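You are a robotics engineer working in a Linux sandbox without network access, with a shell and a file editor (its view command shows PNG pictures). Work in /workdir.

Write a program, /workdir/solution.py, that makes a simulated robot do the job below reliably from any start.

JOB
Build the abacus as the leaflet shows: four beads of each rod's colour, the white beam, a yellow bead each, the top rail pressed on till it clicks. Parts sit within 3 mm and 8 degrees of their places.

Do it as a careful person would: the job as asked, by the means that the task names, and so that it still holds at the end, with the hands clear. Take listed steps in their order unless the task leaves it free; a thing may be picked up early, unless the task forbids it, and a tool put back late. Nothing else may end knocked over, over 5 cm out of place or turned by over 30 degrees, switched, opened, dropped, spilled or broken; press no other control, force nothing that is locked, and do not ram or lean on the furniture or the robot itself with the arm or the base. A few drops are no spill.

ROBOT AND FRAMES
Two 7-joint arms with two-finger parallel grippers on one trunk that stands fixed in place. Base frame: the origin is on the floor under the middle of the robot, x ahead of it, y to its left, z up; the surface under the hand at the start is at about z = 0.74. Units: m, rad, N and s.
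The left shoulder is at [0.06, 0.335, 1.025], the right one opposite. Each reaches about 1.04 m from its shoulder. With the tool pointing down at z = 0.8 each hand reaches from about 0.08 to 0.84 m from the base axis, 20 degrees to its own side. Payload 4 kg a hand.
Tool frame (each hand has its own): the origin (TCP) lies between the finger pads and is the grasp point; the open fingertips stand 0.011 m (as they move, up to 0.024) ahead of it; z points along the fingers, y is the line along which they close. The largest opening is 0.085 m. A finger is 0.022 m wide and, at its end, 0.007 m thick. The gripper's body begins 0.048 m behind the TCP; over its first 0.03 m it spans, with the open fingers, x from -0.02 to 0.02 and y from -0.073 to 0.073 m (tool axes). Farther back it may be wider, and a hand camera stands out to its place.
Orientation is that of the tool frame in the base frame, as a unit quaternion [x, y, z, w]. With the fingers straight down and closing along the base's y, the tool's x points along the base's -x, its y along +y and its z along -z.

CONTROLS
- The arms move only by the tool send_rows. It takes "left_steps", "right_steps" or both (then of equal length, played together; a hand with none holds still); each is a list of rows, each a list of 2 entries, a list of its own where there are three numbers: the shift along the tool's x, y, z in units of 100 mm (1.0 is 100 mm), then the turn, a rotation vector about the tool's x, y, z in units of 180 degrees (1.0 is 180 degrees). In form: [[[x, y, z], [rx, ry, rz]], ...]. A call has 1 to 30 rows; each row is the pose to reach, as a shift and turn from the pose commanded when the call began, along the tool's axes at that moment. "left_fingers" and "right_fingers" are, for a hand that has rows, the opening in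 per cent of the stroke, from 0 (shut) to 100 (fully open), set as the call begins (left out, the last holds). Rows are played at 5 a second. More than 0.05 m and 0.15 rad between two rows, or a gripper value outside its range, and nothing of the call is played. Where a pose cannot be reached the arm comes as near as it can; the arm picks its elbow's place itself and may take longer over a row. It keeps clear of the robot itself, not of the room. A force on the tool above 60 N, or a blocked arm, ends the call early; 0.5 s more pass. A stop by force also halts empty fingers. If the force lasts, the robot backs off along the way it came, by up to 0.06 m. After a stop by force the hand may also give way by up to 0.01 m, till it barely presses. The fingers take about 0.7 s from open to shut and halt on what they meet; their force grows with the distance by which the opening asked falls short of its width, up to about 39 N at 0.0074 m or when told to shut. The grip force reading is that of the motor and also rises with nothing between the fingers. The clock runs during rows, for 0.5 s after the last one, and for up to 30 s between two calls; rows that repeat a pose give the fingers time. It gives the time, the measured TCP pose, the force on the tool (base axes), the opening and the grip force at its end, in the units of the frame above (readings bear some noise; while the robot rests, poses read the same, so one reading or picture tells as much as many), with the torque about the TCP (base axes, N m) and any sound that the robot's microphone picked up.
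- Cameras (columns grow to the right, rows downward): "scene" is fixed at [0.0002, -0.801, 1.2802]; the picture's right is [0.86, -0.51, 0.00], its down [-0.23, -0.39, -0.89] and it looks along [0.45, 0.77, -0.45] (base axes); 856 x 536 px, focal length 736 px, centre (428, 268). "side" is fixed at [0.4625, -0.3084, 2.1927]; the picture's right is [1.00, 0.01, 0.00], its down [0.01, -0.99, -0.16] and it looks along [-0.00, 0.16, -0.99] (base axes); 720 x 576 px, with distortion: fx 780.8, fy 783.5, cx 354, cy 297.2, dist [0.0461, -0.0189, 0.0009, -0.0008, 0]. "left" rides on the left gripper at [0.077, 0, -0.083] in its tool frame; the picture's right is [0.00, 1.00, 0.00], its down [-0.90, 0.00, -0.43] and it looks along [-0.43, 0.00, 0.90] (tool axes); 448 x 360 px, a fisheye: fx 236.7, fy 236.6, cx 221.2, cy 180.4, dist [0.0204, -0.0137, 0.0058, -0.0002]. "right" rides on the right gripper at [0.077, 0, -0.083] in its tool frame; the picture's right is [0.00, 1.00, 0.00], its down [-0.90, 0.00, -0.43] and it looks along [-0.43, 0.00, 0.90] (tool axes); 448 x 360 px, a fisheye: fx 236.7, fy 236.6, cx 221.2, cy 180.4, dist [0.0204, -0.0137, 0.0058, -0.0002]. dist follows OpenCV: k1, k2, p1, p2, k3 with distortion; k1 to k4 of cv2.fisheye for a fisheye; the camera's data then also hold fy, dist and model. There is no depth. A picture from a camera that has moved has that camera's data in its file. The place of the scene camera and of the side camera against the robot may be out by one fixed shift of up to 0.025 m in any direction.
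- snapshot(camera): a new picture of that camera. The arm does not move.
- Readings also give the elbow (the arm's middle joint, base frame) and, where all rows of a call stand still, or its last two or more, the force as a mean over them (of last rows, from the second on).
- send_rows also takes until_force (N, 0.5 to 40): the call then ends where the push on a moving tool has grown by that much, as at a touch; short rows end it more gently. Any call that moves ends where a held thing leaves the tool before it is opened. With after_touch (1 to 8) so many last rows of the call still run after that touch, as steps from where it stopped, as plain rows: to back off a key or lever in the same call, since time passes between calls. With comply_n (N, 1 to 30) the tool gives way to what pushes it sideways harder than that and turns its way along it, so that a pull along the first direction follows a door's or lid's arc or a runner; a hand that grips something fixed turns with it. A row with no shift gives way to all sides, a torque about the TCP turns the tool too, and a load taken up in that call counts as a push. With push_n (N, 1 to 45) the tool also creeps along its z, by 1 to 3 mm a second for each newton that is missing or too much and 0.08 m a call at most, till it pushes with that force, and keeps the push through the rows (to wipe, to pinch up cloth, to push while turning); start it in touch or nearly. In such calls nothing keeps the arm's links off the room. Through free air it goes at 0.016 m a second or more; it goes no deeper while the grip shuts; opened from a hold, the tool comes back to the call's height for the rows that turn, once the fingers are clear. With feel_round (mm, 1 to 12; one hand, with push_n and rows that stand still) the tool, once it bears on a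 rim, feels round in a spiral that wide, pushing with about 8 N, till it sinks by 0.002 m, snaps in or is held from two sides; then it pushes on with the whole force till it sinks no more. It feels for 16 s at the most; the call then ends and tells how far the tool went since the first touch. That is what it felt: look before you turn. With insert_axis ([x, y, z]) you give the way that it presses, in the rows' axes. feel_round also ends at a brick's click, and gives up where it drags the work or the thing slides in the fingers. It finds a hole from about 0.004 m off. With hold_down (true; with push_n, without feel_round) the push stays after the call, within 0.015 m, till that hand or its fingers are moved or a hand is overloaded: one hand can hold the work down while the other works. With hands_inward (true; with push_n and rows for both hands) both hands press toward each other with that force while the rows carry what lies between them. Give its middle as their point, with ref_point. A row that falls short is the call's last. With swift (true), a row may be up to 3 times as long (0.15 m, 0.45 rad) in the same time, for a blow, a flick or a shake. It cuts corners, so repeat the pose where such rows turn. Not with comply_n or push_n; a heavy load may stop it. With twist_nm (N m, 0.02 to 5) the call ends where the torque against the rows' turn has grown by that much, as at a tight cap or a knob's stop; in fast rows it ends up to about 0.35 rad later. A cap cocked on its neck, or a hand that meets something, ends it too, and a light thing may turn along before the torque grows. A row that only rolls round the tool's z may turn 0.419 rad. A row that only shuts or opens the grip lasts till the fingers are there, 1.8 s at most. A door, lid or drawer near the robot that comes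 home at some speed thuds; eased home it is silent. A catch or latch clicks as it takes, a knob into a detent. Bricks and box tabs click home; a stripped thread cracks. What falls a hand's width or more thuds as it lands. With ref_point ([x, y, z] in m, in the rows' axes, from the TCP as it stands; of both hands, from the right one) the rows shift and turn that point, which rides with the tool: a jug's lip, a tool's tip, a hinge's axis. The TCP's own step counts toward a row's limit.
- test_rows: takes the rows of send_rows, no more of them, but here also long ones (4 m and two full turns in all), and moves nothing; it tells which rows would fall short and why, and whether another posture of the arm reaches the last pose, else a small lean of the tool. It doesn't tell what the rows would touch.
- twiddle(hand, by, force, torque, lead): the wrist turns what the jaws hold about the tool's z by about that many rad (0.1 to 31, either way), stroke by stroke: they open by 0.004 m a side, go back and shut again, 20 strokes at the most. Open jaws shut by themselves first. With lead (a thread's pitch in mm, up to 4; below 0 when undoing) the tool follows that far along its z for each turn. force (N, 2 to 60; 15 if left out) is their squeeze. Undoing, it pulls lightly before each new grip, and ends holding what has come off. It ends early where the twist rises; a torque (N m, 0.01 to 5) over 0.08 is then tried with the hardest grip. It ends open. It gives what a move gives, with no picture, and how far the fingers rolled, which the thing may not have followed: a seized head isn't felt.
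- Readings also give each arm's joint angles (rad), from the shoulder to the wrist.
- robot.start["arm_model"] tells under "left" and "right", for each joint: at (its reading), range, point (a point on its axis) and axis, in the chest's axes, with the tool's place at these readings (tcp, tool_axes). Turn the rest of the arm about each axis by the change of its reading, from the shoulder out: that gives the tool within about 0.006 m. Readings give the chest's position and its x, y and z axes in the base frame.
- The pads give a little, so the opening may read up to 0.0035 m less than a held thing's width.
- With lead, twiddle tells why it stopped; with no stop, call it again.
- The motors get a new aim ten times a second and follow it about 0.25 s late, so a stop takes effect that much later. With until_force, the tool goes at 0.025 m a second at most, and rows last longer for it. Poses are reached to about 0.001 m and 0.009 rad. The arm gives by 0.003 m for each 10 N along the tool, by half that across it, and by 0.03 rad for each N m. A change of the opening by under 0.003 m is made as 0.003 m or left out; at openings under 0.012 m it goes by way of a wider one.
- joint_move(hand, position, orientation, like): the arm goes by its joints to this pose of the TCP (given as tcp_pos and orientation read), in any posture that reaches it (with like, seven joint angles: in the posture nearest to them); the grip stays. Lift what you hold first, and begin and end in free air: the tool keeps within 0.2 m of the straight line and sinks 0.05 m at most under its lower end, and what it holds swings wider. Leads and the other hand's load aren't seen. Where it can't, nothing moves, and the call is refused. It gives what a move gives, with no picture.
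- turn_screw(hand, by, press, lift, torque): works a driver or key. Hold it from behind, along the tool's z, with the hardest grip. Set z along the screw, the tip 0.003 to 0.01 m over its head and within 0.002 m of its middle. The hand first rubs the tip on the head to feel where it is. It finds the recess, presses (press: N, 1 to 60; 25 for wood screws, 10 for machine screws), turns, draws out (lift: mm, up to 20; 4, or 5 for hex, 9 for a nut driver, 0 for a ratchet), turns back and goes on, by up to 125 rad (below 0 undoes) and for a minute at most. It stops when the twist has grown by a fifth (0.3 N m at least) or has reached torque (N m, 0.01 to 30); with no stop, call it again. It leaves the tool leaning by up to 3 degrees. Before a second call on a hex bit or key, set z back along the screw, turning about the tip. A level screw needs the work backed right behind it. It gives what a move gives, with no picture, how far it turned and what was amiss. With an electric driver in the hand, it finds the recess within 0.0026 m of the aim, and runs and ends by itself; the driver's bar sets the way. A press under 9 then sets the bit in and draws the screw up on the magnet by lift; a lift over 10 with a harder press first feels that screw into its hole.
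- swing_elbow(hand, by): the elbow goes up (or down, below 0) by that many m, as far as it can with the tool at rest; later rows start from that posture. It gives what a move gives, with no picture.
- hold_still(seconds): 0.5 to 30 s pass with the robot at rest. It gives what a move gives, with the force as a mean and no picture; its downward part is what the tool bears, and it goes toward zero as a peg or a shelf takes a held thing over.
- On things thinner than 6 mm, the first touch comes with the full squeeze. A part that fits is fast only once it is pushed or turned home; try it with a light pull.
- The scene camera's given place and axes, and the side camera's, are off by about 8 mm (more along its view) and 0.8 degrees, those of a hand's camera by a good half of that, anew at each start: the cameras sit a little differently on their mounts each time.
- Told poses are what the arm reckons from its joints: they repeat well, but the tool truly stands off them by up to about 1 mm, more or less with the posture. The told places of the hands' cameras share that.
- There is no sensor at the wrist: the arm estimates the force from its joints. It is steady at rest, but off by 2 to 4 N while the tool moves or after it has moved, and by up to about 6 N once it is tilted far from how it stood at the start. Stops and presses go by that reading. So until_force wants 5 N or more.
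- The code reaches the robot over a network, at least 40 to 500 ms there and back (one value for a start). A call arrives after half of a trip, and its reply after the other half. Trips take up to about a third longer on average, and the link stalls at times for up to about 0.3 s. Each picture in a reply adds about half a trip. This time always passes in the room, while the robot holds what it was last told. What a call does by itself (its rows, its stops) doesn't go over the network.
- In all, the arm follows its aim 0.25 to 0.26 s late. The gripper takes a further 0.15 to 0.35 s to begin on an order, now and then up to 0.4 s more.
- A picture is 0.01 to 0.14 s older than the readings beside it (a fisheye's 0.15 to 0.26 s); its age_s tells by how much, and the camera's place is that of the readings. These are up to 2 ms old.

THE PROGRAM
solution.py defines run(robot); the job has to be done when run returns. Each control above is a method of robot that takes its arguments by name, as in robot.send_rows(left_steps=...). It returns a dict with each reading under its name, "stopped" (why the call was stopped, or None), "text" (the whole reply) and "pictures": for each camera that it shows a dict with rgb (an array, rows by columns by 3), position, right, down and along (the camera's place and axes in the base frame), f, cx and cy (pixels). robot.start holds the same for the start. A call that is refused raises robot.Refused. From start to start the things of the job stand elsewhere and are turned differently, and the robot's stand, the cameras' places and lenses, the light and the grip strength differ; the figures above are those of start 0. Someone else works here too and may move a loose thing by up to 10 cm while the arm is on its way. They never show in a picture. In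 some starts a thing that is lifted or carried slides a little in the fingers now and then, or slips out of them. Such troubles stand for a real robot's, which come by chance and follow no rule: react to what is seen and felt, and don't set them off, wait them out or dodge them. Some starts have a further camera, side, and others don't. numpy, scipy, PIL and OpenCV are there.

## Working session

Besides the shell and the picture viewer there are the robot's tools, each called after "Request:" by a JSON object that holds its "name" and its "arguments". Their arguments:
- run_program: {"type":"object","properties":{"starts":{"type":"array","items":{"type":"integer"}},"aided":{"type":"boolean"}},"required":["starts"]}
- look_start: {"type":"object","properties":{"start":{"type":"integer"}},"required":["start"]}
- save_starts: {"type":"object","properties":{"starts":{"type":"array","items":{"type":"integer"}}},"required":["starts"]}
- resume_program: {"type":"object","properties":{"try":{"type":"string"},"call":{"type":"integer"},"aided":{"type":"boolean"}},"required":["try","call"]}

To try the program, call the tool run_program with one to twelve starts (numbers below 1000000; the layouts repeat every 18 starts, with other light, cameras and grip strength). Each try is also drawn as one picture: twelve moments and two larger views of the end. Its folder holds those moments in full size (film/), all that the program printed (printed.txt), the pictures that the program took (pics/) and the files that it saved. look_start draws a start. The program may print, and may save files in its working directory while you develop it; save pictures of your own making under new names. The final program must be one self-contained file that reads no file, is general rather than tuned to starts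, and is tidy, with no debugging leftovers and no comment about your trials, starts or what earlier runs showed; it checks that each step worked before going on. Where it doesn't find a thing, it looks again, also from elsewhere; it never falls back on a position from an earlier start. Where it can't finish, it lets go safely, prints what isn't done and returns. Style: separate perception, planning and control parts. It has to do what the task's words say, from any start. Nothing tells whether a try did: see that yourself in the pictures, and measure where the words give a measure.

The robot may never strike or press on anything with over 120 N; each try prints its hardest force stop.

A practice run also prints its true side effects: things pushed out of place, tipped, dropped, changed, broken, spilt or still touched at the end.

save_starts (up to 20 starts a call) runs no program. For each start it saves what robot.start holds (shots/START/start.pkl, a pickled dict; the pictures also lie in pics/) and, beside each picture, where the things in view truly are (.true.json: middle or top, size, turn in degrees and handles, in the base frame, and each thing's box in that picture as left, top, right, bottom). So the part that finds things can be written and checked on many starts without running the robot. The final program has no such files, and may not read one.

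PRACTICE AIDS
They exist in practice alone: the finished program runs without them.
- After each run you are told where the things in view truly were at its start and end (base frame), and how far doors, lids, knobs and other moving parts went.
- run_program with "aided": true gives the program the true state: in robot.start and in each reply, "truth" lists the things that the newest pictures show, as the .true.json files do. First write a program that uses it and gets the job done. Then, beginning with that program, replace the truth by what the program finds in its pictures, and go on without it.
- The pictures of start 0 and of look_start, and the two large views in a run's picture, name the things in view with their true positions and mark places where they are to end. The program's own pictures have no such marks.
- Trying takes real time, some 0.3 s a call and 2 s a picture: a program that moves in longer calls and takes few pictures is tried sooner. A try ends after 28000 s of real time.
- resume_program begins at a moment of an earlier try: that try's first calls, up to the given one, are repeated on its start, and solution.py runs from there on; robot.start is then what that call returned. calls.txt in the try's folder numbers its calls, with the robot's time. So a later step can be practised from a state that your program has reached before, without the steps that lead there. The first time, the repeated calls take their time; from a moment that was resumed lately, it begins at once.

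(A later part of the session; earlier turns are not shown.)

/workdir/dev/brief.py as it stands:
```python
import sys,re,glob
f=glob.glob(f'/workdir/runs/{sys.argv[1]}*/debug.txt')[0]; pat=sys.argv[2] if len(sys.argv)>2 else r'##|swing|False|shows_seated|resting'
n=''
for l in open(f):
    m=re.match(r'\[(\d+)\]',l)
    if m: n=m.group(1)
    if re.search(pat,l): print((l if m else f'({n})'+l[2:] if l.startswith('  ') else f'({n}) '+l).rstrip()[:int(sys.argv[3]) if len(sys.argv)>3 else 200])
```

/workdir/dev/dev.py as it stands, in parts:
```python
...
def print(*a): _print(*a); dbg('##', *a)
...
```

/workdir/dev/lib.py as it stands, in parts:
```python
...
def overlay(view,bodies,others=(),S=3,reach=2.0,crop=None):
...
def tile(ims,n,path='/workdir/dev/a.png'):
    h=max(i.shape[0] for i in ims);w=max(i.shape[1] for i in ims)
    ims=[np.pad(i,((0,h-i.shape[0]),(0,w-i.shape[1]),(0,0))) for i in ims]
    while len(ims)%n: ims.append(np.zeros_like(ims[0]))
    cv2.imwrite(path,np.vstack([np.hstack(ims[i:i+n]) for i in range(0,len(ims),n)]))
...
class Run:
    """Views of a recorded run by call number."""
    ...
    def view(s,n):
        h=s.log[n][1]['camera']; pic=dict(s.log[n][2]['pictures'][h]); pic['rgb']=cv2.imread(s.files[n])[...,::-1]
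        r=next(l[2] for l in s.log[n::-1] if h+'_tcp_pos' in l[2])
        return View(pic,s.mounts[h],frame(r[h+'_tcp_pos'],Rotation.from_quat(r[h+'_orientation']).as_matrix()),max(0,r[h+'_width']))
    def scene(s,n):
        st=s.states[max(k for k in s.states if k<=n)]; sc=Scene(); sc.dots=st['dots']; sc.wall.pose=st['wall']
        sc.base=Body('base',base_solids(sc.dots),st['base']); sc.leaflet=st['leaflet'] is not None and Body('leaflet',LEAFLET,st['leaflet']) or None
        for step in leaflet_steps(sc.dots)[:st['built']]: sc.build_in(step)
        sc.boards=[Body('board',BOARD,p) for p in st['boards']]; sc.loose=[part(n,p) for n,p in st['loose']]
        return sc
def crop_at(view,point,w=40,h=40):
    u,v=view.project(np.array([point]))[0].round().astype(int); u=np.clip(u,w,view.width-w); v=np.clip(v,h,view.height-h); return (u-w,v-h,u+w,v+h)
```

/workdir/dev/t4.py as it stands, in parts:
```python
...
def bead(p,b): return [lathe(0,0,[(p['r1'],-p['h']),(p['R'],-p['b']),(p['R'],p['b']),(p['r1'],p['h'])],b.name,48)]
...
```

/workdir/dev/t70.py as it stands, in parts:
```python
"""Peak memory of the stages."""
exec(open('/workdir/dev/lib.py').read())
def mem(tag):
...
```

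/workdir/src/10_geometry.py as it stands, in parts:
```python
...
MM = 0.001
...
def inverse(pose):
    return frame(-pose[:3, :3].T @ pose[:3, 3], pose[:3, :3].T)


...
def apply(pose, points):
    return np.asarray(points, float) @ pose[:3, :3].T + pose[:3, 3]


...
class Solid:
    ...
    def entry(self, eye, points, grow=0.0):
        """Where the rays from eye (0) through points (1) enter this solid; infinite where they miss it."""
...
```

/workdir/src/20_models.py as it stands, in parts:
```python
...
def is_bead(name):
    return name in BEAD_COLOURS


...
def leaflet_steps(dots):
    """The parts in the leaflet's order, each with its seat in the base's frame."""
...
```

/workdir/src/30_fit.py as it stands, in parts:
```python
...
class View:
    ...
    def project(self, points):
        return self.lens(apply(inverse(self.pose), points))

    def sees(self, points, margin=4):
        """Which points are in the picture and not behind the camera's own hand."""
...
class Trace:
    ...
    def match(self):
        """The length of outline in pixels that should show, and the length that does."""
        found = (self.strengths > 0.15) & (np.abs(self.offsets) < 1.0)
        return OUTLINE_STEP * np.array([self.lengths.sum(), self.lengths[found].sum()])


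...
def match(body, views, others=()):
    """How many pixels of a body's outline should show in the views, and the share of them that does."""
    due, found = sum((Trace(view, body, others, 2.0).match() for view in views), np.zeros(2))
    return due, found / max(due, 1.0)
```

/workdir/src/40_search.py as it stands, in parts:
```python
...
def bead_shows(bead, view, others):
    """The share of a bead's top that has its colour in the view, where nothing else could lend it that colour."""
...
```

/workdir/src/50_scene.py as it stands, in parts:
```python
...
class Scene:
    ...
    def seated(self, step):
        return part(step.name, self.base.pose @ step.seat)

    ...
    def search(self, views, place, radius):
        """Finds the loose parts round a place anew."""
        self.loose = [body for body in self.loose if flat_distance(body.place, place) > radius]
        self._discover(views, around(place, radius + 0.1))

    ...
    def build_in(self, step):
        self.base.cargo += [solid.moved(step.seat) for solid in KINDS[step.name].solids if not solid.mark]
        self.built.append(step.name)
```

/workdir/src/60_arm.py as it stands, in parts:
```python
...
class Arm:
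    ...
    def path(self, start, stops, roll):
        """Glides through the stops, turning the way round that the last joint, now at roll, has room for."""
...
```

Request:
{"name": "run_program", "arguments": {"starts": [54,55,56,57,58,59,60,61,62,63,64,65]}}

```text
start 54: the program ran to its end; ended at 776 s after 325 calls; force stops 0; side effects: none; picture: runs/026_start54/film.png
truly, at the start (base frame, m): abacus base middle [0.559, -0.051, 0.824], turned 140.0 degrees; red bead middle [0.713, 0.164, 0.757], turned -18.0 degrees; red bead middle [0.755, 0.323, 0.757], turned 122.0 degrees; red bead middle [0.645, 0.195, 0.757], turned 174.0 degrees; red bead middle [0.57, -0.189, 0.757], turned 75.0 degrees; yellow bead middle [0.648, 0.357, 0.757], turned -90.0 degrees; blue bead middle [0.659, 0.262, 0.757], turned -15.0 degrees; blue bead middle [0.576, 0.164, 0.757], turned -146.0 degrees; blue bead middle [0.316, 0.163, 0.749], turned -53.0 degrees; blue bead middle [0.486, -0.188, 0.757], turned 1.0 degrees; yellow bead middle [0.546, 0.317, 0.757], turned -90.0 degrees; green bead middle [0.582, -0.295, 0.757], turned -90.0 degrees; green bead middle [0.51, 0.185, 0.757], turned 14.0 degrees; green bead middle [0.584, -0.432, 0.754], turned -100.0 degrees; green bead middle [0.373, -0.267, 0.749], turned -116.0 degrees; yellow bead middle [0.309, -0.236, 0.749], turned -106.0 degrees
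truly, at the end (base frame, m): abacus base middle [0.559, -0.051, 0.824], turned 140.0 degrees; red bead middle [0.594, -0.08, 0.811], turned -19.0 degrees; red bead middle [0.594, -0.08, 0.793], turned 94.0 degrees; red bead middle [0.594, -0.08, 0.829], turned 179.0 degrees; red bead middle [0.594, -0.081, 0.775], turned 9.0 degrees; yellow bead middle [0.559, -0.051, 0.875], turned -85.0 degrees; blue bead middle [0.559, -0.052, 0.793], turned -51.0 degrees; blue bead middle [0.559, -0.051, 0.811], turned -142.0 degrees; blue bead middle [0.559, -0.051, 0.829], turned -92.0 degrees; blue bead middle [0.56, -0.051, 0.775], turned -40.0 degrees; yellow bead middle [0.594, -0.08, 0.875], turned -130.0 degrees; green bead middle [0.525, -0.022, 0.793], turned -121.0 degrees; green bead middle [0.525, -0.022, 0.775], turned -37.0 degrees; green bead middle [0.525, -0.022, 0.829], turned -34.0 degrees; green bead middle [0.525, -0.022, 0.811], turned -137.0 degrees; yellow bead middle [0.525, -0.022, 0.875], turned -101.0 degrees
The abacus is built.

start 55: the program ran to its end; ended at 698 s after 323 calls; force stops 0; side effects: none; picture: runs/026_start55/film.png
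truly, at the start (base frame, m): abacus base middle [0.57, -0.036, 0.824], turned -148.0 degrees; red bead middle [0.674, 0.157, 0.757], turned 1.0 degrees; red bead middle [0.805, 0.219, 0.757], turned 81.0 degrees; red bead middle [0.811, 0.289, 0.757], turned 55.0 degrees; red bead middle [0.615, -0.186, 0.757], turned 90.0 degrees; yellow bead middle [0.786, 0.374, 0.753], turned -12.0 degrees; blue bead middle [0.628, 0.258, 0.757], turned 162.0 degrees; blue bead middle [0.788, 0.12, 0.757], turned -77.0 degrees; blue bead middle [0.417, 0.207, 0.749], turned 100.0 degrees; blue bead middle [0.565, -0.413, 0.757], turned 140.0 degrees; yellow bead middle [0.529, 0.338, 0.757], turned 71.0 degrees; green bead middle [0.613, -0.268, 0.757], turned 145.0 degrees; green bead middle [0.531, 0.164, 0.757], turned 36.0 degrees; green bead middle [0.643, -0.436, 0.752], turned -123.0 degrees; green bead middle [0.482, -0.255, 0.749], turned 74.0 degrees; yellow bead middle [0.451, -0.393, 0.749], turned 42.0 degrees
truly, at the end (base frame, m): abacus base middle [0.57, -0.036, 0.824], turned -148.0 degrees; red bead middle [0.608, -0.013, 0.793], turned 33.0 degrees; red bead middle [0.608, -0.012, 0.829], turned 103.0 degrees; red bead middle [0.608, -0.012, 0.811], turned 83.0 degrees; red bead middle [0.608, -0.013, 0.775], turned 123.0 degrees; yellow bead middle [0.532, -0.06, 0.875], turned -56.0 degrees; blue bead middle [0.57, -0.037, 0.793], turned -170.0 degrees; blue bead middle [0.57, -0.036, 0.829], turned -47.0 degrees; blue bead middle [0.571, -0.036, 0.811], turned 112.0 degrees; blue bead middle [0.57, -0.036, 0.775], turned 159.0 degrees; yellow bead middle [0.57, -0.036, 0.875], turned 102.0 degrees; green bead middle [0.532, -0.06, 0.775], turned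 173.0 degrees; green bead middle [0.532, -0.06, 0.811], turned 69.0 degrees; green bead middle [0.532, -0.06, 0.829], turned 6.0 degrees; green bead middle [0.531, -0.06, 0.793], turned 71.0 degrees; yellow bead middle [0.608, -0.013, 0.875], turned 44.0 degrees
The abacus is built.

start 56: the program ran to its end; ended at 717 s after 344 calls; force stops 0; side effects: none; picture: runs/026_start56/film.png
truly, at the start (base frame, m): abacus base middle [0.608, 0.019, 0.824], turned -167.0 degrees; red bead middle [0.76, 0.27, 0.757], turned -160.0 degrees; red bead middle [0.869, 0.354, 0.757], turned -103.0 degrees; red bead middle [0.7, 0.167, 0.757], turned -139.0 degrees; red bead middle [0.697, -0.129, 0.757], turned -154.0 degrees; yellow bead middle [0.748, 0.406, 0.757], turned 145.0 degrees; blue bead middle [0.847, 0.271, 0.757], turned 47.0 degrees; blue bead middle [0.688, 0.273, 0.757], turned 150.0 degrees; blue bead middle [0.618, 0.187, 0.757], turned -18.0 degrees; blue bead middle [0.611, -0.21, 0.757], turned 170.0 degrees; yellow bead middle [0.514, 0.206, 0.749], turned -30.0 degrees; green bead middle [0.686, -0.204, 0.757], turned 67.0 degrees; green bead middle [0.546, 0.284, 0.749], turned 51.0 degrees; green bead middle [0.696, -0.359, 0.757], turned 75.0 degrees; green bead middle [0.491, -0.314, 0.749], turned 121.0 degrees; yellow bead middle [0.532, -0.191, 0.749], turned -87.0 degrees
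truly, at the end (base frame, m): abacus base middle [0.608, 0.019, 0.824], turned -167.0 degrees; red bead middle [0.652, 0.028, 0.793], turned -158.0 degrees; red bead middle [0.652, 0.029, 0.829], turned -85.0 degrees; red bead middle [0.653, 0.028, 0.775], turned -75.0 degrees; red bead middle [0.652, 0.029, 0.811], turned -147.0 degrees; yellow bead middle [0.609, 0.019, 0.875], turned 142.0 degrees; blue bead middle [0.609, 0.019, 0.829], turned 81.0 degrees; blue bead middle [0.608, 0.019, 0.775], turned 126.0 degrees; blue bead middle [0.608, 0.019, 0.793], turned -70.0 degrees; blue bead middle [0.608, 0.019, 0.811], turned 180.0 degrees; yellow bead middle [0.652, 0.028, 0.875], turned -18.0 degrees; green bead middle [0.565, 0.009, 0.811], turned 66.0 degrees; green bead middle [0.565, 0.009, 0.775], turned 62.0 degrees; green bead middle [0.565, 0.01, 0.829], turned 64.0 degrees; green bead middle [0.565, 0.009, 0.793], turned 134.0 degrees; yellow bead middle [0.564, 0.009, 0.875], turned -75.0 degrees
green bead 1: stopped in row 5 (right hand): the held thing left the tool; the commanded pose is now the measured one.
green bead 1: it slipped out of the right hand.
green bead 1: it does not show in its seat.
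The abacus is built.

start 57: the program ran to its end; ended at 779 s after 329 calls; force stops 0; side effects: none; picture: runs/026_start57/film.png
truly, at the start (base frame, m): abacus base middle [0.556, -0.005, 0.824], turned -161.0 degrees; red bead middle [0.796, 0.25, 0.757], turned -112.0 degrees; red bead middle [0.768, 0.103, 0.752], turned -60.0 degrees; red bead middle [0.83, 0.317, 0.753], turned -120.0 degrees; red bead middle [0.622, -0.208, 0.757], turned -67.0 degrees; yellow bead middle [0.687, 0.132, 0.757], turned 134.0 degrees; blue bead middle [0.706, 0.243, 0.757], turned -11.0 degrees; blue bead middle [0.765, 0.182, 0.757], turned -123.0 degrees; blue bead middle [0.386, 0.203, 0.749], turned 53.0 degrees; blue bead middle [0.606, -0.444, 0.749], turned -70.0 degrees; yellow bead middle [0.533, 0.31, 0.757], turned -149.0 degrees; green bead middle [0.816, -0.292, 0.752], turned 100.0 degrees; green bead middle [0.554, 0.248, 0.757], turned 101.0 degrees; green bead middle [0.673, -0.263, 0.757], turned 98.0 degrees; green bead middle [0.475, -0.434, 0.749], turned 73.0 degrees; yellow bead middle [0.51, -0.239, 0.757], turned 155.0 degrees
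truly, at the end (base frame, m): abacus base middle [0.556, -0.005, 0.824], turned -161.0 degrees; red bead middle [0.598, 0.009, 0.793], turned -95.0 degrees; red bead middle [0.599, 0.009, 0.811], turned 12.0 degrees; red bead middle [0.598, 0.009, 0.829], turned -124.0 degrees; red bead middle [0.598, 0.009, 0.775], turned -48.0 degrees; yellow bead middle [0.513, -0.019, 0.875], turned 138.0 degrees; blue bead middle [0.556, -0.005, 0.775], turned -3.0 degrees; blue bead middle [0.556, -0.005, 0.811], turned -122.0 degrees; blue bead middle [0.555, -0.005, 0.793], turned 58.0 degrees; blue bead middle [0.556, -0.005, 0.829], turned 44.0 degrees; yellow bead middle [0.556, -0.005, 0.875], turned -130.0 degrees; green bead middle [0.513, -0.02, 0.829], turned 87.0 degrees; green bead middle [0.513, -0.02, 0.793], turned 116.0 degrees; green bead middle [0.513, -0.02, 0.811], turned 156.0 degrees; green bead middle [0.513, -0.02, 0.775], turned 76.0 degrees; yellow bead middle [0.598, 0.01, 0.875], turned 160.0 degrees
The abacus is built.

start 58: the program ran to its end; ended at 764 s after 342 calls; force stops 0; side effects: none; picture: runs/026_start58/film.png
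truly, at the start (base frame, m): abacus base middle [0.561, -0.046, 0.824], turned -178.0 degrees; red bead middle [0.731, 0.106, 0.753], turned -109.0 degrees; red bead middle [0.792, 0.273, 0.757], turned 15.0 degrees; red bead middle [0.651, 0.273, 0.757], turned -11.0 degrees; red bead middle [0.596, -0.166, 0.753], turned -106.0 degrees; yellow bead middle [0.633, 0.334, 0.757], turned 140.0 degrees; blue bead middle [0.666, 0.12, 0.757], turned -19.0 degrees; blue bead middle [0.779, 0.377, 0.752], turned -71.0 degrees; blue bead middle [0.568, 0.312, 0.757], turned -76.0 degrees; blue bead middle [0.447, -0.193, 0.749], turned -126.0 degrees; yellow bead middle [0.401, 0.279, 0.749], turned 21.0 degrees; green bead middle [0.632, -0.295, 0.757], turned -90.0 degrees; green bead middle [0.46, 0.197, 0.749], turned 4.0 degrees; green bead middle [0.614, -0.361, 0.757], turned -54.0 degrees; green bead middle [0.376, -0.239, 0.749], turned -93.0 degrees; yellow bead middle [0.549, -0.236, 0.757], turned -44.0 degrees
truly, at the end (base frame, m): abacus base middle [0.561, -0.046, 0.824], turned -177.0 degrees; red bead middle [0.606, -0.044, 0.811], turned -50.0 degrees; red bead middle [0.606, -0.044, 0.793], turned 27.0 degrees; red bead middle [0.606, -0.044, 0.775], turned 71.0 degrees; red bead middle [0.606, -0.044, 0.829], turned -66.0 degrees; yellow bead middle [0.561, -0.046, 0.875], turned 140.0 degrees; blue bead middle [0.562, -0.046, 0.811], turned -20.0 degrees; blue bead middle [0.561, -0.046, 0.829], turned -125.0 degrees; blue bead middle [0.562, -0.046, 0.793], turned -96.0 degrees; blue bead middle [0.562, -0.046, 0.775], turned -124.0 degrees; yellow bead middle [0.516, -0.048, 0.875], turned 23.0 degrees; green bead middle [0.516, -0.049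, 0.793], turned -88.0 degrees; green bead middle [0.516, -0.049, 0.811], turned 8.0 degrees; green bead middle [0.516, -0.048, 0.775], turned -56.0 degrees; green bead middle [0.516, -0.049, 0.829], turned -94.0 degrees; yellow bead middle [0.606, -0.044, 0.875], turned -41.0 degrees
red bead 4: it slipped out of the right hand.
The abacus is built.

start 59: the program ran to its end; ended at 803 s after 336 calls; force stops 0; side effects: none; picture: runs/026_start59/film.png
truly, at the start (base frame, m): abacus base middle [0.595, 0.002, 0.824], turned -162.0 degrees; red bead middle [0.733, 0.21, 0.757], turned 139.0 degrees; red bead middle [0.795, 0.355, 0.757], turned 179.0 degrees; red bead middle [0.637, 0.177, 0.757], turned 147.0 degrees; red bead middle [0.655, -0.166, 0.753], turned 171.0 degrees; yellow bead middle [0.776, 0.146, 0.757], turned 57.0 degrees; blue bead middle [0.651, 0.277, 0.757], turned -33.0 degrees; blue bead middle [0.818, 0.28, 0.757], turned 53.0 degrees; blue bead middle [0.464, 0.137, 0.749], turned -110.0 degrees; blue bead middle [0.444, -0.222, 0.749], turned -138.0 degrees; yellow bead middle [0.511, 0.327, 0.753], turned 120.0 degrees; green bead middle [0.554, -0.176, 0.757], turned 113.0 degrees; green bead middle [0.536, 0.15, 0.757], turned 154.0 degrees; green bead middle [0.622, -0.355, 0.757], turned -13.0 degrees; green bead middle [0.426, -0.367, 0.749], turned 167.0 degrees; yellow bead middle [0.485, -0.331, 0.749], turned 172.0 degrees
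truly, at the end (base frame, m): abacus base middle [0.595, 0.002, 0.824], turned -162.0 degrees; red bead middle [0.638, 0.016, 0.793], turned 147.0 degrees; red bead middle [0.638, 0.017, 0.811], turned -177.0 degrees; red bead middle [0.638, 0.016, 0.775], turned -120.0 degrees; red bead middle [0.637, 0.017, 0.829], turned 101.0 degrees; yellow bead middle [0.638, 0.017, 0.875], turned 75.0 degrees; blue bead middle [0.594, 0.002, 0.793], turned -15.0 degrees; blue bead middle [0.595, 0.002, 0.829], turned 71.0 degrees; blue bead middle [0.595, 0.002, 0.811], turned -103.0 degrees; blue bead middle [0.595, 0.002, 0.775], turned -136.0 degrees; yellow bead middle [0.552, -0.012, 0.875], turned 145.0 degrees; green bead middle [0.552, -0.012, 0.793], turned 110.0 degrees; green bead middle [0.552, -0.012, 0.811], turned 177.0 degrees; green bead middle [0.552, -0.012, 0.775], turned 6.0 degrees; green bead middle [0.552, -0.012, 0.829], turned 0.0 degrees; yellow bead middle [0.595, 0.003, 0.875], turned -169.0 degrees
green bead 4: it slipped out of the right hand.
The abacus is built.

start 60: the program ran to its end; ended at 752 s after 340 calls; force stops 0; side effects: none; picture: runs/026_start60/film.png
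truly, at the start (base frame, m): abacus base middle [0.587, 0.036, 0.824], turned -19.0 degrees; red bead middle [0.708, 0.149, 0.751], turned -45.0 degrees; red bead middle [0.641, 0.424, 0.753], turned 82.0 degrees; red bead middle [0.41, 0.025, 0.749], turned -7.0 degrees; red bead middle [0.751, -0.261, 0.757], turned 36.0 degrees; yellow bead middle [0.776, 0.423, 0.754], turned 180.0 degrees; blue bead middle [0.645, 0.155, 0.752], turned 149.0 degrees; blue bead middle [0.663, 0.27, 0.757], turned 179.0 degrees; blue bead middle [0.583, 0.226, 0.757], turned -42.0 degrees; blue bead middle [0.513, -0.351, 0.757], turned -43.0 degrees; yellow bead middle [0.578, 0.434, 0.749], turned 61.0 degrees; green bead middle [0.612, -0.384, 0.757], turned 84.0 degrees; green bead middle [0.364, 0.364, 0.749], turned -123.0 degrees; green bead middle [0.616, -0.32, 0.757], turned 85.0 degrees; green bead middle [0.528, -0.197, 0.757], turned -123.0 degrees; yellow bead middle [0.386, -0.215, 0.749], turned 138.0 degrees
truly, at the end (base frame, m): abacus base middle [0.587, 0.035, 0.824], turned -19.0 degrees; red bead middle [0.545, 0.05, 0.811], turned 25.0 degrees; red bead middle [0.545, 0.049, 0.829], turned -24.0 degrees; red bead middle [0.545, 0.049, 0.775], turned 29.0 degrees; red bead middle [0.545, 0.05, 0.793], turned 23.0 degrees; yellow bead middle [0.63, 0.021, 0.875], turned 100.0 degrees; blue bead middle [0.588, 0.036, 0.829], turned 62.0 degrees; blue bead middle [0.588, 0.035, 0.793], turned 179.0 degrees; blue bead middle [0.588, 0.035, 0.775], turned -44.0 degrees; blue bead middle [0.588, 0.035, 0.811], turned -63.0 degrees; yellow bead middle [0.588, 0.036, 0.875], turned -47.0 degrees; green bead middle [0.63, 0.021, 0.793], turned 62.0 degrees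; green bead middle [0.63, 0.021, 0.829], turned -145.0 degrees; green bead middle [0.63, 0.021, 0.775], turned 60.0 degrees; green bead middle [0.63, 0.021, 0.811], turned -131.0 degrees; yellow bead middle [0.545, 0.05, 0.875], turned 135.0 degrees
The abacus is built.

start 61: the program ran to its end; ended at 742 s after 334 calls; force stops 0; side effects: none; picture: runs/026_start61/film.png
truly, at the start (base frame, m): abacus base middle [0.56, -0.026, 0.824], turned 174.0 degrees; red bead middle [0.76, 0.101, 0.751], turned 165.0 degrees; red bead middle [0.788, 0.261, 0.757], turned -5.0 degrees; red bead middle [0.622, 0.106, 0.753], turned 165.0 degrees; red bead middle [0.573, -0.178, 0.757], turned 3.0 degrees; yellow bead middle [0.658, 0.19, 0.757], turned 16.0 degrees; blue bead middle [0.824, 0.37, 0.753], turned -63.0 degrees; blue bead middle [0.657, 0.358, 0.757], turned 81.0 degrees; blue bead middle [0.53, 0.25, 0.757], turned -29.0 degrees; blue bead middle [0.584, -0.324, 0.757], turned -128.0 degrees; yellow bead middle [0.444, 0.243, 0.749], turned -98.0 degrees; green bead middle [0.829, -0.32, 0.753], turned 102.0 degrees; green bead middle [0.43, 0.144, 0.749], turned 79.0 degrees; green bead middle [0.638, -0.203, 0.757], turned -135.0 degrees; green bead middle [0.421, -0.26, 0.749], turned 137.0 degrees; yellow bead middle [0.512, -0.185, 0.754], turned 142.0 degrees
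truly, at the end (base frame, m): abacus base middle [0.56, -0.026, 0.824], turned 174.0 degrees; red bead middle [0.605, -0.031, 0.811], turned -139.0 degrees; red bead middle [0.605, -0.031, 0.793], turned -12.0 degrees; red bead middle [0.605, -0.031, 0.829], turned 28.0 degrees; red bead middle [0.605, -0.031, 0.775], turned -3.0 degrees; yellow bead middle [0.605, -0.03, 0.875], turned 10.0 degrees; blue bead middle [0.56, -0.026, 0.829], turned -104.0 degrees; blue bead middle [0.559, -0.026, 0.775], turned 74.0 degrees; blue bead middle [0.56, -0.026, 0.811], turned -29.0 degrees; blue bead middle [0.56, -0.026, 0.793], turned -119.0 degrees; yellow bead middle [0.561, -0.026, 0.875], turned -104.0 degrees; green bead middle [0.515, -0.021, 0.829], turned 94.0 degrees; green bead middle [0.515, -0.021, 0.793], turned 77.0 degrees; green bead middle [0.515, -0.021, 0.775], turned -139.0 degrees; green bead middle [0.515, -0.022, 0.811], turned 123.0 degrees; yellow bead middle [0.515, -0.021, 0.875], turned 125.0 degrees
The abacus is built.

start 62: the program ran to its end; ended at 719 s after 319 calls; force stops 0; side effects: none; picture: runs/026_start62/film.png
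truly, at the start (base frame, m): abacus base middle [0.547, 0.037, 0.824], turned 33.0 degrees; red bead middle [0.781, 0.379, 0.752], turned -46.0 degrees; red bead middle [0.643, 0.171, 0.757], turned -125.0 degrees; red bead middle [0.6, 0.436, 0.749], turned 167.0 degrees; red bead middle [0.736, -0.085, 0.749], turned -109.0 degrees; yellow bead middle [0.57, 0.272, 0.757], turned -170.0 degrees; blue bead middle [0.704, 0.267, 0.757], turned 116.0 degrees; blue bead middle [0.641, 0.3, 0.757], turned -120.0 degrees; blue bead middle [0.375, 0.17, 0.749], turned -92.0 degrees; blue bead middle [0.389, -0.321, 0.749], turned 36.0 degrees; yellow bead middle [0.476, 0.276, 0.757], turned 24.0 degrees; green bead middle [0.582, -0.245, 0.757], turned -90.0 degrees; green bead middle [0.363, 0.402, 0.749], turned 90.0 degrees; green bead middle [0.584, -0.387, 0.752], turned -70.0 degrees; green bead middle [0.515, -0.193, 0.757], turned 56.0 degrees; yellow bead middle [0.415, -0.153, 0.749], turned 104.0 degrees
truly, at the end (base frame, m): abacus base middle [0.547, 0.037, 0.824], turned 33.0 degrees; red bead middle [0.51, 0.013, 0.829], turned -7.0 degrees; red bead middle [0.51, 0.013, 0.775], turned -55.0 degrees; red bead middle [0.51, 0.013, 0.793], turned 105.0 degrees; red bead middle [0.51, 0.013, 0.811], turned -140.0 degrees; yellow bead middle [0.548, 0.037, 0.875], turned -137.0 degrees; blue bead middle [0.548, 0.037, 0.793], turned 114.0 degrees; blue bead middle [0.548, 0.038, 0.775], turned -113.0 degrees; blue bead middle [0.548, 0.037, 0.811], turned -87.0 degrees; blue bead middle [0.547, 0.038, 0.829], turned 73.0 degrees; yellow bead middle [0.586, 0.062, 0.875], turned 26.0 degrees; green bead middle [0.585, 0.062, 0.793], turned -86.0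 degrees; green bead middle [0.585, 0.062, 0.811], turned 118.0 degrees; green bead middle [0.585, 0.062, 0.829], turned 54.0 degrees; green bead middle [0.585, 0.062, 0.775], turned 50.0 degrees; yellow bead middle [0.51, 0.013, 0.875], turned 107.0 degrees
The abacus is built.

start 63: the program ran to its end; ended at 689 s after 319 calls; force stops 0; side effects: none; picture: runs/026_start63/film.png
truly, at the start (base frame, m): abacus base middle [0.64, 0.026, 0.824], turned 145.0 degrees; red bead middle [0.783, 0.269, 0.757], turned -29.0 degrees; red bead middle [0.631, 0.402, 0.757], turned -35.0 degrees; red bead middle [0.651, 0.211, 0.757], turned -90.0 degrees; red bead middle [0.636, -0.134, 0.757], turned 118.0 degrees; yellow bead middle [0.791, 0.366, 0.757], turned -134.0 degrees; blue bead middle [0.678, 0.303, 0.757], turned -35.0 degrees; blue bead middle [0.74, 0.202, 0.757], turned 160.0 degrees; blue bead middle [0.472, 0.302, 0.749], turned -62.0 degrees; blue bead middle [0.388, -0.151, 0.749], turned 9.0 degrees; yellow bead middle [0.598, 0.269, 0.757], turned 59.0 degrees; green bead middle [0.64, -0.206, 0.757], turned -79.0 degrees; green bead middle [0.561, 0.17, 0.757], turned -94.0 degrees; green bead middle [0.623, -0.313, 0.757], turned -46.0 degrees; green bead middle [0.473, -0.18, 0.749], turned 142.0 degrees; yellow bead middle [0.54, -0.284, 0.757], turned 92.0 degrees
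truly, at the end (base frame, m): abacus base middle [0.64, 0.026, 0.824], turned 145.0 degrees; red bead middle [0.677, 0.001, 0.793], turned -33.0 degrees; red bead middle [0.678, 0.0, 0.811], turned -43.0 degrees; red bead middle [0.677, 0.0, 0.775], turned -34.0 degrees; red bead middle [0.678, 0.0, 0.829], turned 110.0 degrees; yellow bead middle [0.678, 0.0, 0.875], turned -169.0 degrees; blue bead middle [0.64, 0.026, 0.775], turned -69.0 degrees; blue bead middle [0.64, 0.026, 0.811], turned 151.0 degrees; blue bead middle [0.64, 0.025, 0.793], turned -65.0 degrees; blue bead middle [0.641, 0.026, 0.829], turned 3.0 degrees; yellow bead middle [0.641, 0.026, 0.875], turned 54.0 degrees; green bead middle [0.603, 0.051, 0.811], turned -90.0 degrees; green bead middle [0.604, 0.051, 0.775], turned -103.0 degrees; green bead middle [0.603, 0.052, 0.793], turned -66.0 degrees; green bead middle [0.603, 0.051, 0.829], turned 137.0 degrees; yellow bead middle [0.603, 0.051, 0.875], turned 57.0 degrees
The abacus is built.

start 64: the program ran to its end; ended at 727 s after 323 calls; force stops 0; side effects: none; picture: runs/026_start64/film.png
truly, at the start (base frame, m): abacus base middle [0.527, 0.06, 0.824], turned -67.0 degrees; red bead middle [0.678, 0.38, 0.757], turned -41.0 degrees; red bead middle [0.577, 0.464, 0.757], turned 6.0 degrees; red bead middle [0.597, 0.3, 0.757], turned 7.0 degrees; red bead middle [0.585, -0.122, 0.757], turned -90.0 degrees; yellow bead middle [0.748, 0.393, 0.757], turned 18.0 degrees; blue bead middle [0.604, 0.215, 0.753], turned -7.0 degrees; blue bead middle [0.568, 0.354, 0.757], turned 87.0 degrees; blue bead middle [0.349, 0.332, 0.749], turned -58.0 degrees; blue bead middle [0.476, -0.25, 0.757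], turned 139.0 degrees; yellow bead middle [0.389, 0.236, 0.749], turned -164.0 degrees; green bead middle [0.582, -0.195, 0.757], turned -90.0 degrees; green bead middle [0.526, 0.496, 0.749], turned -86.0 degrees; green bead middle [0.599, -0.25, 0.757], turned 93.0 degrees; green bead middle [0.481, -0.132, 0.757], turned -40.0 degrees; yellow bead middle [0.347, -0.25, 0.749], turned 76.0 degrees
truly, at the end (base frame, m): abacus base middle [0.527, 0.06, 0.824], turned -67.0 degrees; red bead middle [0.509, 0.101, 0.793], turned -63.0 degrees; red bead middle [0.509, 0.101, 0.811], turned -1.0 degrees; red bead middle [0.509, 0.101, 0.775], turned 17.0 degrees; red bead middle [0.509, 0.101, 0.829], turned 23.0 degrees; yellow bead middle [0.51, 0.101, 0.875], turned -48.0 degrees; blue bead middle [0.527, 0.061, 0.811], turned 11.0 degrees; blue bead middle [0.527, 0.06, 0.775], turned 18.0 degrees; blue bead middle [0.527, 0.06, 0.829], turned -108.0 degrees; blue bead middle [0.527, 0.06, 0.793], turned -140.0 degrees; yellow bead middle [0.528, 0.06, 0.875], turned -156.0 degrees; green bead middle [0.545, 0.019, 0.793], turned -82.0 degrees; green bead middle [0.545, 0.019, 0.829], turned 121.0 degrees; green bead middle [0.545, 0.019, 0.811], turned 159.0 degrees; green bead middle [0.545, 0.019, 0.775], turned 84.0 degrees; yellow bead middle [0.545, 0.019, 0.875], turned -171.0 degrees
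The abacus is built.

start 65: the program ran to its end; ended at 1017 s after 430 calls; force stops 0; side effects: none; picture: runs/026_start65/film.png
truly, at the start (base frame, m): abacus base middle [0.627, 0.041, 0.824], turned -17.0 degrees; red bead middle [0.838, 0.321, 0.75], turned 137.0 degrees; red bead middle [0.708, 0.476, 0.752], turned 64.0 degrees; red bead middle [0.793, 0.418, 0.757], turned -22.0 degrees; red bead middle [0.618, -0.106, 0.757], turned 127.0 degrees; yellow bead middle [0.705, 0.225, 0.757], turned -74.0 degrees; blue bead middle [0.677, 0.407, 0.757], turned 18.0 degrees; blue bead middle [0.62, 0.273, 0.757], turned 87.0 degrees; blue bead middle [0.374, 0.376, 0.749], turned -89.0 degrees; blue bead middle [0.426, -0.186, 0.749], turned -127.0 degrees; yellow bead middle [0.559, 0.48, 0.751], turned -118.0 degrees; green bead middle [0.61, -0.195, 0.757], turned -95.0 degrees; green bead middle [0.51, 0.305, 0.753], turned 11.0 degrees; green bead middle [0.621, -0.274, 0.757], turned 84.0 degrees; green bead middle [0.531, -0.18, 0.757], turned -108.0 degrees; yellow bead middle [0.561, -0.306, 0.757], turned 21.0 degrees
truly, at the end (base frame, m): abacus base middle [0.628, 0.041, 0.824], turned -16.0 degrees; red bead middle [0.585, 0.054, 0.829], turned 124.0 degrees; red bead middle [0.585, 0.053, 0.811], turned -38.0 degrees; red bead middle [0.585, 0.053, 0.793], turned -40.0 degrees; red bead middle [0.585, 0.053, 0.775], turned 109.0 degrees; yellow bead middle [0.584, 0.053, 0.875], turned -90.0 degrees; blue bead middle [0.627, 0.041, 0.793], turned 20.0 degrees; blue bead middle [0.627, 0.041, 0.775], turned 80.0 degrees; blue bead middle [0.627, 0.041, 0.829], turned -24.0 degrees; blue bead middle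 [0.627, 0.041, 0.811], turned -128.0 degrees; yellow bead middle [0.628, 0.041, 0.893], turned 136.0 degrees; green bead middle [0.671, 0.029, 0.793], turned -84.0 degrees; green bead middle [0.671, 0.028, 0.829], turned -163.0 degrees; green bead middle [0.671, 0.028, 0.775], turned 80.0 degrees; green bead middle [0.671, 0.028, 0.811], turned -98.0 degrees; yellow bead middle [0.627, 0.041, 0.875], turned 5.0 degrees
blue bead 4: it does not show between the fingers.
yellow bead on the blue rod: it does not show in its seat.
yellow bead on the green rod: none that a hand can grip is known, looking again.
yellow bead on the green rod: none that a hand can grip is known, looking again.
Giving up: none is found that a hand can grip.
Not done: yellow bead on the green rod, top rail.
```

```bash
cd /workdir && sort -k2 -n dev/mem.txt | tail -1; python dev/brief.py 026_start65 . 230 2>/dev/null | grep -v holes_show | sed 's/ q \[[^]]*\] ey [-0-9.]*//' | awk '/yellow bead on the red rod True/{f=1} f{print; n++} n>62{exit}' | cut -c1-190
```

```text
06:49:02 2419 1565
(286)  shows_seated 0.0s yellow bead on the red rod True 0.52
(286)  choose_grip 0.7s right cost 0.72 open 0.049 yellow [ 560.2 -305.9  757. ] yaw -0.0 tilt 0.0 yaw/lean [-180.   -0.   12.    0.] hold [ 0.   0.  17.4] [12.  0.]
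[287] send_rows left 11 {} t 670.3 [0.4197, 0.3587, 1.0609] w 0.0465 F [-0.1, 1.0, -1.1] []
[288] send_rows right 7 {'right_fingers': 57.64705882352941} t 672.9 [0.5442, -0.3055, 0.9547] w 0.0492 F [1.5, -0.1, 0.0] []
[289] snap right
(289)  check_base 0.1s True [626.6  41.6 739.9] yaw -16.2 tilt 0.1 [223.33   0.6 ]
(289)  review 0.3s n=3 yellow [ 560.6 -305.5  757. ] yaw 0.0 tilt 0.0
(289)  choose_grip 0.3s right cost 0.72 open 0.049 yellow [ 560.6 -305.5  757. ] yaw 0.0 tilt 0.0 yaw/lean [180.   0.  12.   0.] hold [ 0.   0.  17.4] [12.  0.]
[290] send_rows right 5 {'right_fingers': 57.64705882352941} t 675.6 [0.5445, -0.3056, 0.8324] w 0.0492 F [-1.0, 2.0, -0.7] []
[291] snap right
(291)  check_base 0.0s True [626.6  41.6 739.9] yaw -16.2 tilt 0.1 [0. 0.]
(291)  review 0.4s n=3 yellow [ 560.4 -305.8  757. ] yaw -0.0 tilt 0.0
(291)  choose_grip 0.2s right cost 0.72 open 0.049 yellow [ 560.4 -305.8  757. ] yaw -0.0 tilt 0.0 yaw/lean [-180.   -0.   12.    0.] hold [-0.   0.  17.4] [12.  0.]
[292] send_rows right 8 {'until_force': 9, 'right_fingers': 57.64705882352941} t 680.0 [0.5565, -0.306, 0.7741] w 0.0492 F [0.1, 1.1, -0.8] []
[293] snap right
(293)  still_there 0.1s True [ 560.2 -306.1  757. ] yaw -0.0 tilt 0.0 [461.84   0.85]
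[294] send_rows right 2 {'right_fingers': 0.0} t 682.1 [0.5565, -0.3058, 0.7744] w 0.0356 F [0.2, 1.1, -0.8] []
[295] send_rows right 6 {} t 684.0 [0.557, -0.305, 0.835] w 0.0356 F [-0.7, 1.0, -0.5] []
[296] send_rows right 16 {} t 688.0 [0.6211, 0.0433, 0.9543] w 0.0356 F [-1.2, 2.2, 0.7] []
[297] snap right
(297)  find_in_hand 1.0s 0.81 [ 0.1  0.1 17.1] axis [11.9  0.2] [624.5  42.3 937.5] yaw 163.9 tilt 0.4
(297)  check_base 0.1s True [627.3  40.7 740.2] yaw -16.2 tilt 0.0 [467.78   0.9 ]
(297)  line_up 1.2s cost 0.29 lift 0 yaw/lean [164.  -0.  12.   0.]
[298] send_rows right 18 {'until_force': 7} t 694.2 [0.6234, 0.0422, 0.8925] w 0.0356 F [0.2, -0.2, 2.3] []
[299] send_rows right 2 {'right_fingers': 53.64705882352941} t 695.6 [0.6236, 0.0422, 0.8914] w 0.0455 F [0.0, 1.2, -0.6] []
[300] send_rows right 3 {} t 696.9 [0.6234, 0.0418, 0.9548] w 0.0455 F [0.7, 0.9, 0.7] []
[301] send_rows right 4 {} t 698.4 [0.5988, -0.0553, 0.9515] w 0.0455 F [-0.5, 0.4, -0.2] []
[302] snap right
(302)  check_base 0.1s True [627.   40.9 740. ] yaw -16.1 tilt 0.0 [479.6    0.77]
(302)  shows_seated 0.0s yellow bead on the blue rod False 0.25
[303] send_rows right 7 {} t 701.0 [0.5924, 0.0878, 0.9517] w 0.0455 F [1.2, 0.4, -0.4] []
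[304] snap right
(304)  check_base 0.1s True [627.5  40.9 740. ] yaw -16.1 tilt 0.0 [359.28   0.89]
(304)  shows_seated 0.0s yellow bead on the blue rod False 0.25
(304) ## yellow bead on the blue rod: it does not show in its seat.
[305] send_rows right 9 {} t 704.0 [0.5022, -0.0423, 0.952] w 0.0455 F [-1.3, 1.1, 0.2] []
[306] send_rows right 2 {'right_fingers': 99.99999999999999} t 705.8 [0.5021, -0.0424, 0.9519] w 0.0851 F [-1.0, 1.0, 0.1] []
[307] snap right
[308] send_rows right 15 {} t 709.9 [0.666, -0.0174, 0.9412] w 0.0851 F [0.3, 1.5, -0.1] []
[309] snap right
[310] send_rows right 14 {} t 713.8 [0.6306, 0.0433, 0.9417] w 0.0851 F [-0.7, 0.3, 0.0] []
[311] snap right
[312] send_rows right 14 {} t 717.7 [0.5887, 0.0986, 0.9417] w 0.0851 F [-0.1, 0.0, 0.5] []
[313] snap right
(313)  search 6.7s n=2
(313)  choose_grip 0.2s left cost 1.01 open 0.049 yellow [557.2 478.3 749. ] yaw -0.0 tilt 0.0 yaw/lean [-90.   0.  -0.   0.] hold [-4.   0.  15.9] [ 0. -0.]
[314] send_rows right 19 {} t 729.6 [0.4201, -0.3601, 1.0595] w 0.0851 F [0.0, 1.1, 0.0] []
[315] swing_elbow right 0 {} t 730.6 [0.4203, -0.3597, 1.0594] w 0.0851 F [0.1, 1.0, 0.0] []
[316] joint_move right 0 {} t 733.5 [0.42, -0.3597, 1.06] w 0.0851 F [-0.2, 0.8, 0.6] []
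[317] send_rows left 15 {'left_fingers': 57.64705882352941} t 737.2 [0.5576, 0.4822, 0.9532] w 0.0495 F [-1.3, 1.1, 0.4] []
[318] snap left
(318)  check_base 0.0s True [627.5  40.9 740. ] yaw -16.1 tilt 0.0 [111.05   0.66]
(318)  review 0.3s n=2 yellow [558.1 480.6 749. ] yaw 0.0 tilt 0.0
(318)  choose_grip 0.2s left cost 0.42 open 0.049 yellow [558.1 480.6 749. ] yaw 0.0 tilt 0.0 yaw/lean [-90.  -0.  -0.   0.] hold [ 0.   0.  15.9] [0. 0.]
[319] send_rows left 5 {'left_fingers': 57.64705882352941} t 739.9 [0.5582, 0.4808, 0.8247] w 0.0495 F [-1.4, 2.0, -0.4] []
[320] snap left
(320)  check_base 0.0s True [627.5  40.9 740. ] yaw -16.1 tilt 0.0 [0. 0.]
(320)  review 0.2s n=2 yellow [558.3 480.7 750.1] yaw 0.2 tilt 14.8
(320)  choose_grip 0.2s left cost 0.47 open 0.049 yellow [558.3 480.7 750.1] yaw 0.2 tilt 14.8 yaw/lean [-90.  -2.  -3.   0.] hold [ 0.   0.  15.9] [12.  0.]
[321] send_rows left 8 {'until_force': 9, 'left_fingers': 57.64705882352941} t 743.9 [0.5577, 0.4815, 0.766] w 0.0495 F [-0.3, 1.8, 0.0] []
[322] snap left
(322)  still_there 0.1s True [558.3 480.6 750.2] yaw 0.2 tilt 14.8 [446.91   0.79]
[323] send_rows left 2 {'left_fingers': 0.0} t 745.9 [0.5575, 0.4815, 0.7662] w 0.036 F [-0.5, 1.8, 0.4] []
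```

```bash
cd /workdir && cat > dev/t72.py <<'EOF'
exec(open('/workdir/dev/lib.py').read())
r=Run('026_start65'); ims=[]
for n in (286,302,304,311):
    v=r.view(n); sc=r.scene(n); step=leaflet_steps(sc.dots)[len(sc.built)]; b=sc.seated(step)
    raw=cv2.imread(r.files[n]); c=crop_at(v,b.place,50,50); S=3
    cut=lambda im: cv2.resize(im[c[1]:c[3],c[0]:c[2]],None,fx=S,fy=S,interpolation=cv2.INTER_CUBIC)
    ims+=[cut(raw),cut(cv2.cvtColor(v.paints['yellow'].counts,cv2.COLOR_GRAY2BGR)),overlay(v,[b],[sc.base],S,crop=c)]
    hsv=cv2.cvtColor(cv2.GaussianBlur(raw.astype('float32'),(0,0),.7)/255,cv2.COLOR_BGR2HSV)
    P=v.project(apply(b.pose,np.array([(rr*np.cos(a),rr*np.sin(a),4) for rr in range(7,17) for a in np.arange(0,6.28,2/rr)])*MM)).round().astype(int)
    print(n,np.percentile(hsv[P[:,1],P[:,0]],[10,50,90],axis=0).T.round(2).tolist(),match(b,[v],[sc.base]))
tile([ims[3*j+i] for i in range(3) for j in range(4)],4)
EOF
python dev/t72.py; cat runs/02[0-6]*/debug.txt | grep -E "shows_seated.*bead" | awk '{c=$3; v=$NF; b=int(v*10); h[c" "b]++} END{for(k in h) print k,h[k]}' | sort | tr '\n' ';'
```

```text
286 [[41.63, 48.21, 56.43], [0.3, 0.58, 0.84], [0.84, 0.99, 1.0]] (np.float64(216.13135805786413), np.float64(0.7992612812273755))
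302 [[48.12, 59.51, 60.13], [0.21, 0.42, 0.68], [0.9, 1.0, 1.0]] (np.float64(221.84465289941065), np.float64(0.7569556098335668))
304 [[49.05, 59.79, 60.18], [0.3, 0.41, 0.71], [0.99, 1.0, 1.0]] (np.float64(316.00420110077374), np.float64(0.5999272942950983))
311 [[42.24, 53.26, 59.93], [0.42, 0.61, 0.87], [0.89, 1.0, 1.0]] (np.float64(272.23273450263275), np.float64(0.5015639800056013))
blue 0 2;blue 10 74;blue 3 1;blue 5 2;blue 6 11;blue 7 7;blue 8 24;blue 9 42;green 0 4;green 10 110;green 4 1;green 5 2;green 6 5;green 7 4;green 8 15;green 9 23;red 0 2;red 10 70;red 5 2;red 6 5;red 7 9;red 8 28;red 9 46;yellow 0 2;yellow 10 13;yellow 2 2;yellow 3 2;yellow 4 3;yellow 5 7;yellow 6 5;yellow 7 14;yellow 8 48;yellow 9 32;
```

View /workdir/dev/a.png

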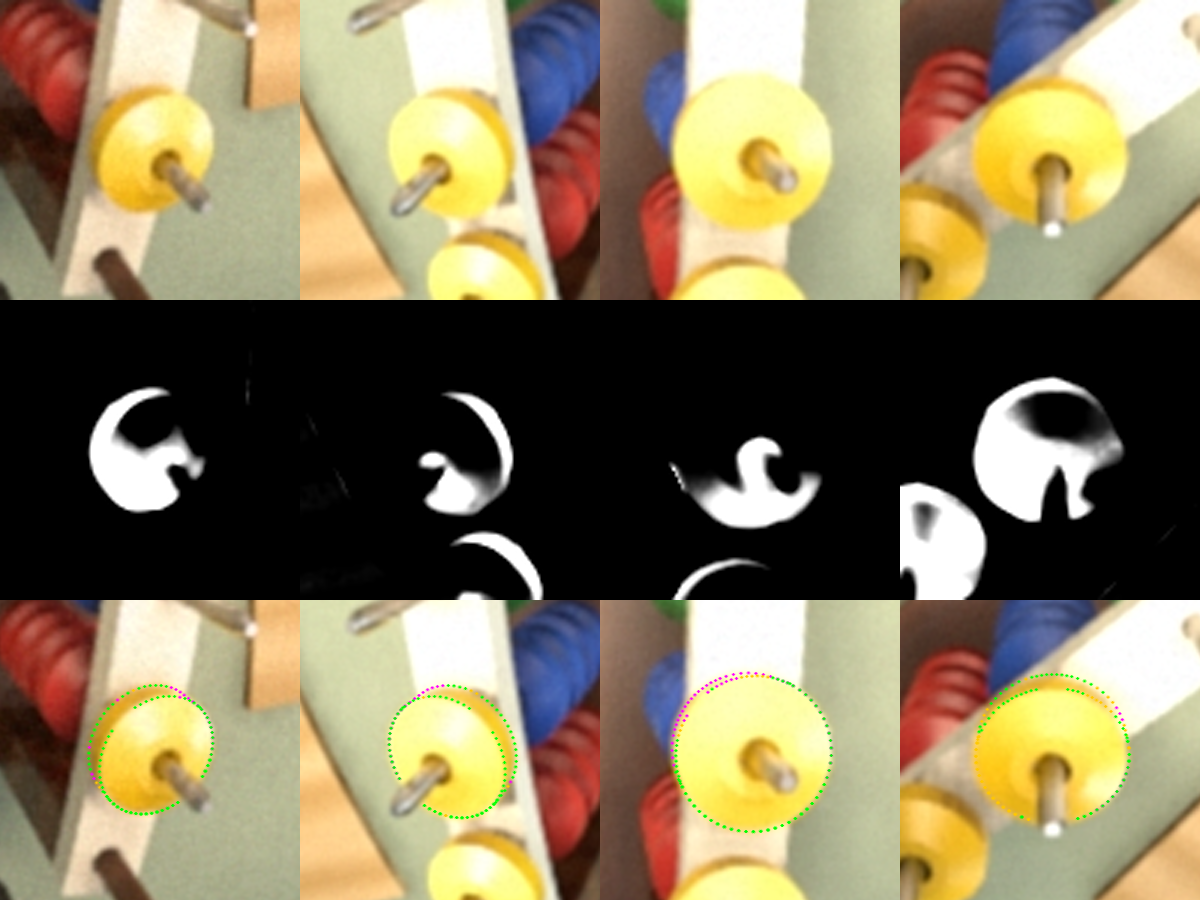

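```bash
cd /workdir && cat > dev/t73.py <<'EOF'
"""Collects the colours on the tops of seated beads and on empty seats, from the inspection pictures."""
exec(open('/workdir/dev/lib.py').read())
def top_points(bead,view,others):
    rings = [(r * np.cos(a), r * np.sin(a), 4) for r in range(7, 17) for a in np.arange(0, 2 * np.pi, 2 / r)]
    points = apply(bead.pose, np.array(rings) * MM); points = points[view.sees(points)]
    for other in others:
        eye, local = apply(inverse(other.pose), view.eye), apply(inverse(other.pose), points)
        clear = np.ones(len(points), bool)
        for solid in other.solids + other.cargo:
            alike = solid.paint == bead.name
            clear &= solid.entry(eye, local, 2.5 * MM if alike else MM) > (1e9 if alike else 1)
        points = points[clear]
    return points
data=[]
for d in sorted(glob.glob('/workdir/runs/*')):
    name=os.path.basename(d)
    if not os.path.exists(d+'/states.pkl') or name[:3] in('023','024'): continue
    r=Run(name)
    if len(r.snaps)<40: continue
    last=None; calls=[]
    for l in r.text.split('\n'):
        m=re.match(r'\[(\d+)\] snap',l)
        if m: last=int(m.group(1))
        m=re.search(r'shows_seated \S+ (.*bead.*) (True|False) ([\d.]+)',l)
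        if m: calls.append((last,m.group(1),m.group(2)=='True',float(m.group(3))))
    for n,title,said,score in calls:
        if n not in r.states: continue
        v=r.view(n); sc=r.scene(n); steps=leaflet_steps(sc.dots); k=len(sc.built)
        if steps[k].title!=title: continue
        nxt=[m for m in r.states if m>n]; 
        rgb=cv2.GaussianBlur(cv2.imread(r.files[n])[...,::-1].astype('float32'),(0,0),.7)
        def take(step,kind):
            b=sc.seated(step); P=v.project(top_points(b,v,[sc.base]+sc.loose)).round().astype(int)
            data.append(dict(run=name,n=n,title=step.title,colour=step.name,kind=kind,score=score,rgb=rgb[P[:,1],P[:,0]].astype('float16'),match=match(b,[v],[sc.base]+sc.loose),shows=bead_shows(b,v,[sc.base]+sc.loose)))
        take(steps[k],'yes' if said else 'maybe')
        if said:
            sc.build_in(steps[k])
            if is_bead(steps[k+1].name): take(steps[k+1],'no')
pickle.dump(data,open('/workdir/dev/seats.pkl','wb'))
print(len(data),Counter((d['colour'],d['kind']) for d in data))
for d in data:
    if d['kind']=='maybe': print(d['run'],d['n'],d['title'],d['score'],len(d['rgb']),np.round(d['match'],2))
EOF
timeout 570 python dev/t73.py
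```

```text
1654 Counter({('red', 'yes'): 235, ('blue', 'no'): 232, ('blue', 'yes'): 232, ('green', 'no'): 232, ('green', 'yes'): 232, ('red', 'no'): 177, ('yellow', 'yes'): 176, ('yellow', 'no'): 118, ('yellow', 'maybe'): 7, ('green', 'maybe'): 6, ('red', 'maybe'): 4, ('blue', 'maybe'): 3})
011_start4 305 yellow bead on the red rod 0.4 319 [223.43   0.9 ]
014_start7 336 green bead 4 0.0 86 [150.17   0.08]
014_start7 338 green bead 4 0.0 90 [148.79   0.05]
014_start9 76 red bead 2 0.0 25 [139.86   0.89]
016_start9 76 red bead 2 0.0 25 [140.31   0.89]
020_start33 290 yellow bead on the blue rod 0.38 324 [228.47   0.66]
020_start33 368 yellow bead on the green rod 0.37 323 [228.     0.67]
021_start27 78 red bead 2 0.0 24 [130.93   0.85]
021_start30 178 blue bead 2 0.0 55 [124.88   0.07]
021_start30 180 blue bead 2 0.0 47 [122.4    0.06]
022_start42 232 green bead 4 0.0 77 [146.54   0.14]
022_start42 234 green bead 4 0.0 81 [144.18   0.08]
025_start51 138 blue bead 2 0.39 36 [136.76   0.82]
026_start56 184 green bead 1 0.0 308 [159.63   0.02]
026_start56 186 green bead 1 0.0 321 [162.58   0.  ]
026_start63 76 red bead 2 0.0 24 [138.45   0.74]
026_start65 302 yellow bead on the blue rod 0.25 320 [221.84   0.76]
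026_start65 304 yellow bead on the blue rod 0.25 332 [316.    0.6]
026_start65 425 yellow bead on the green rod 0.0 324 [223.76   0.16]
026_start65 427 yellow bead on the green rod 0.0 323 [248.45   0.01]
```

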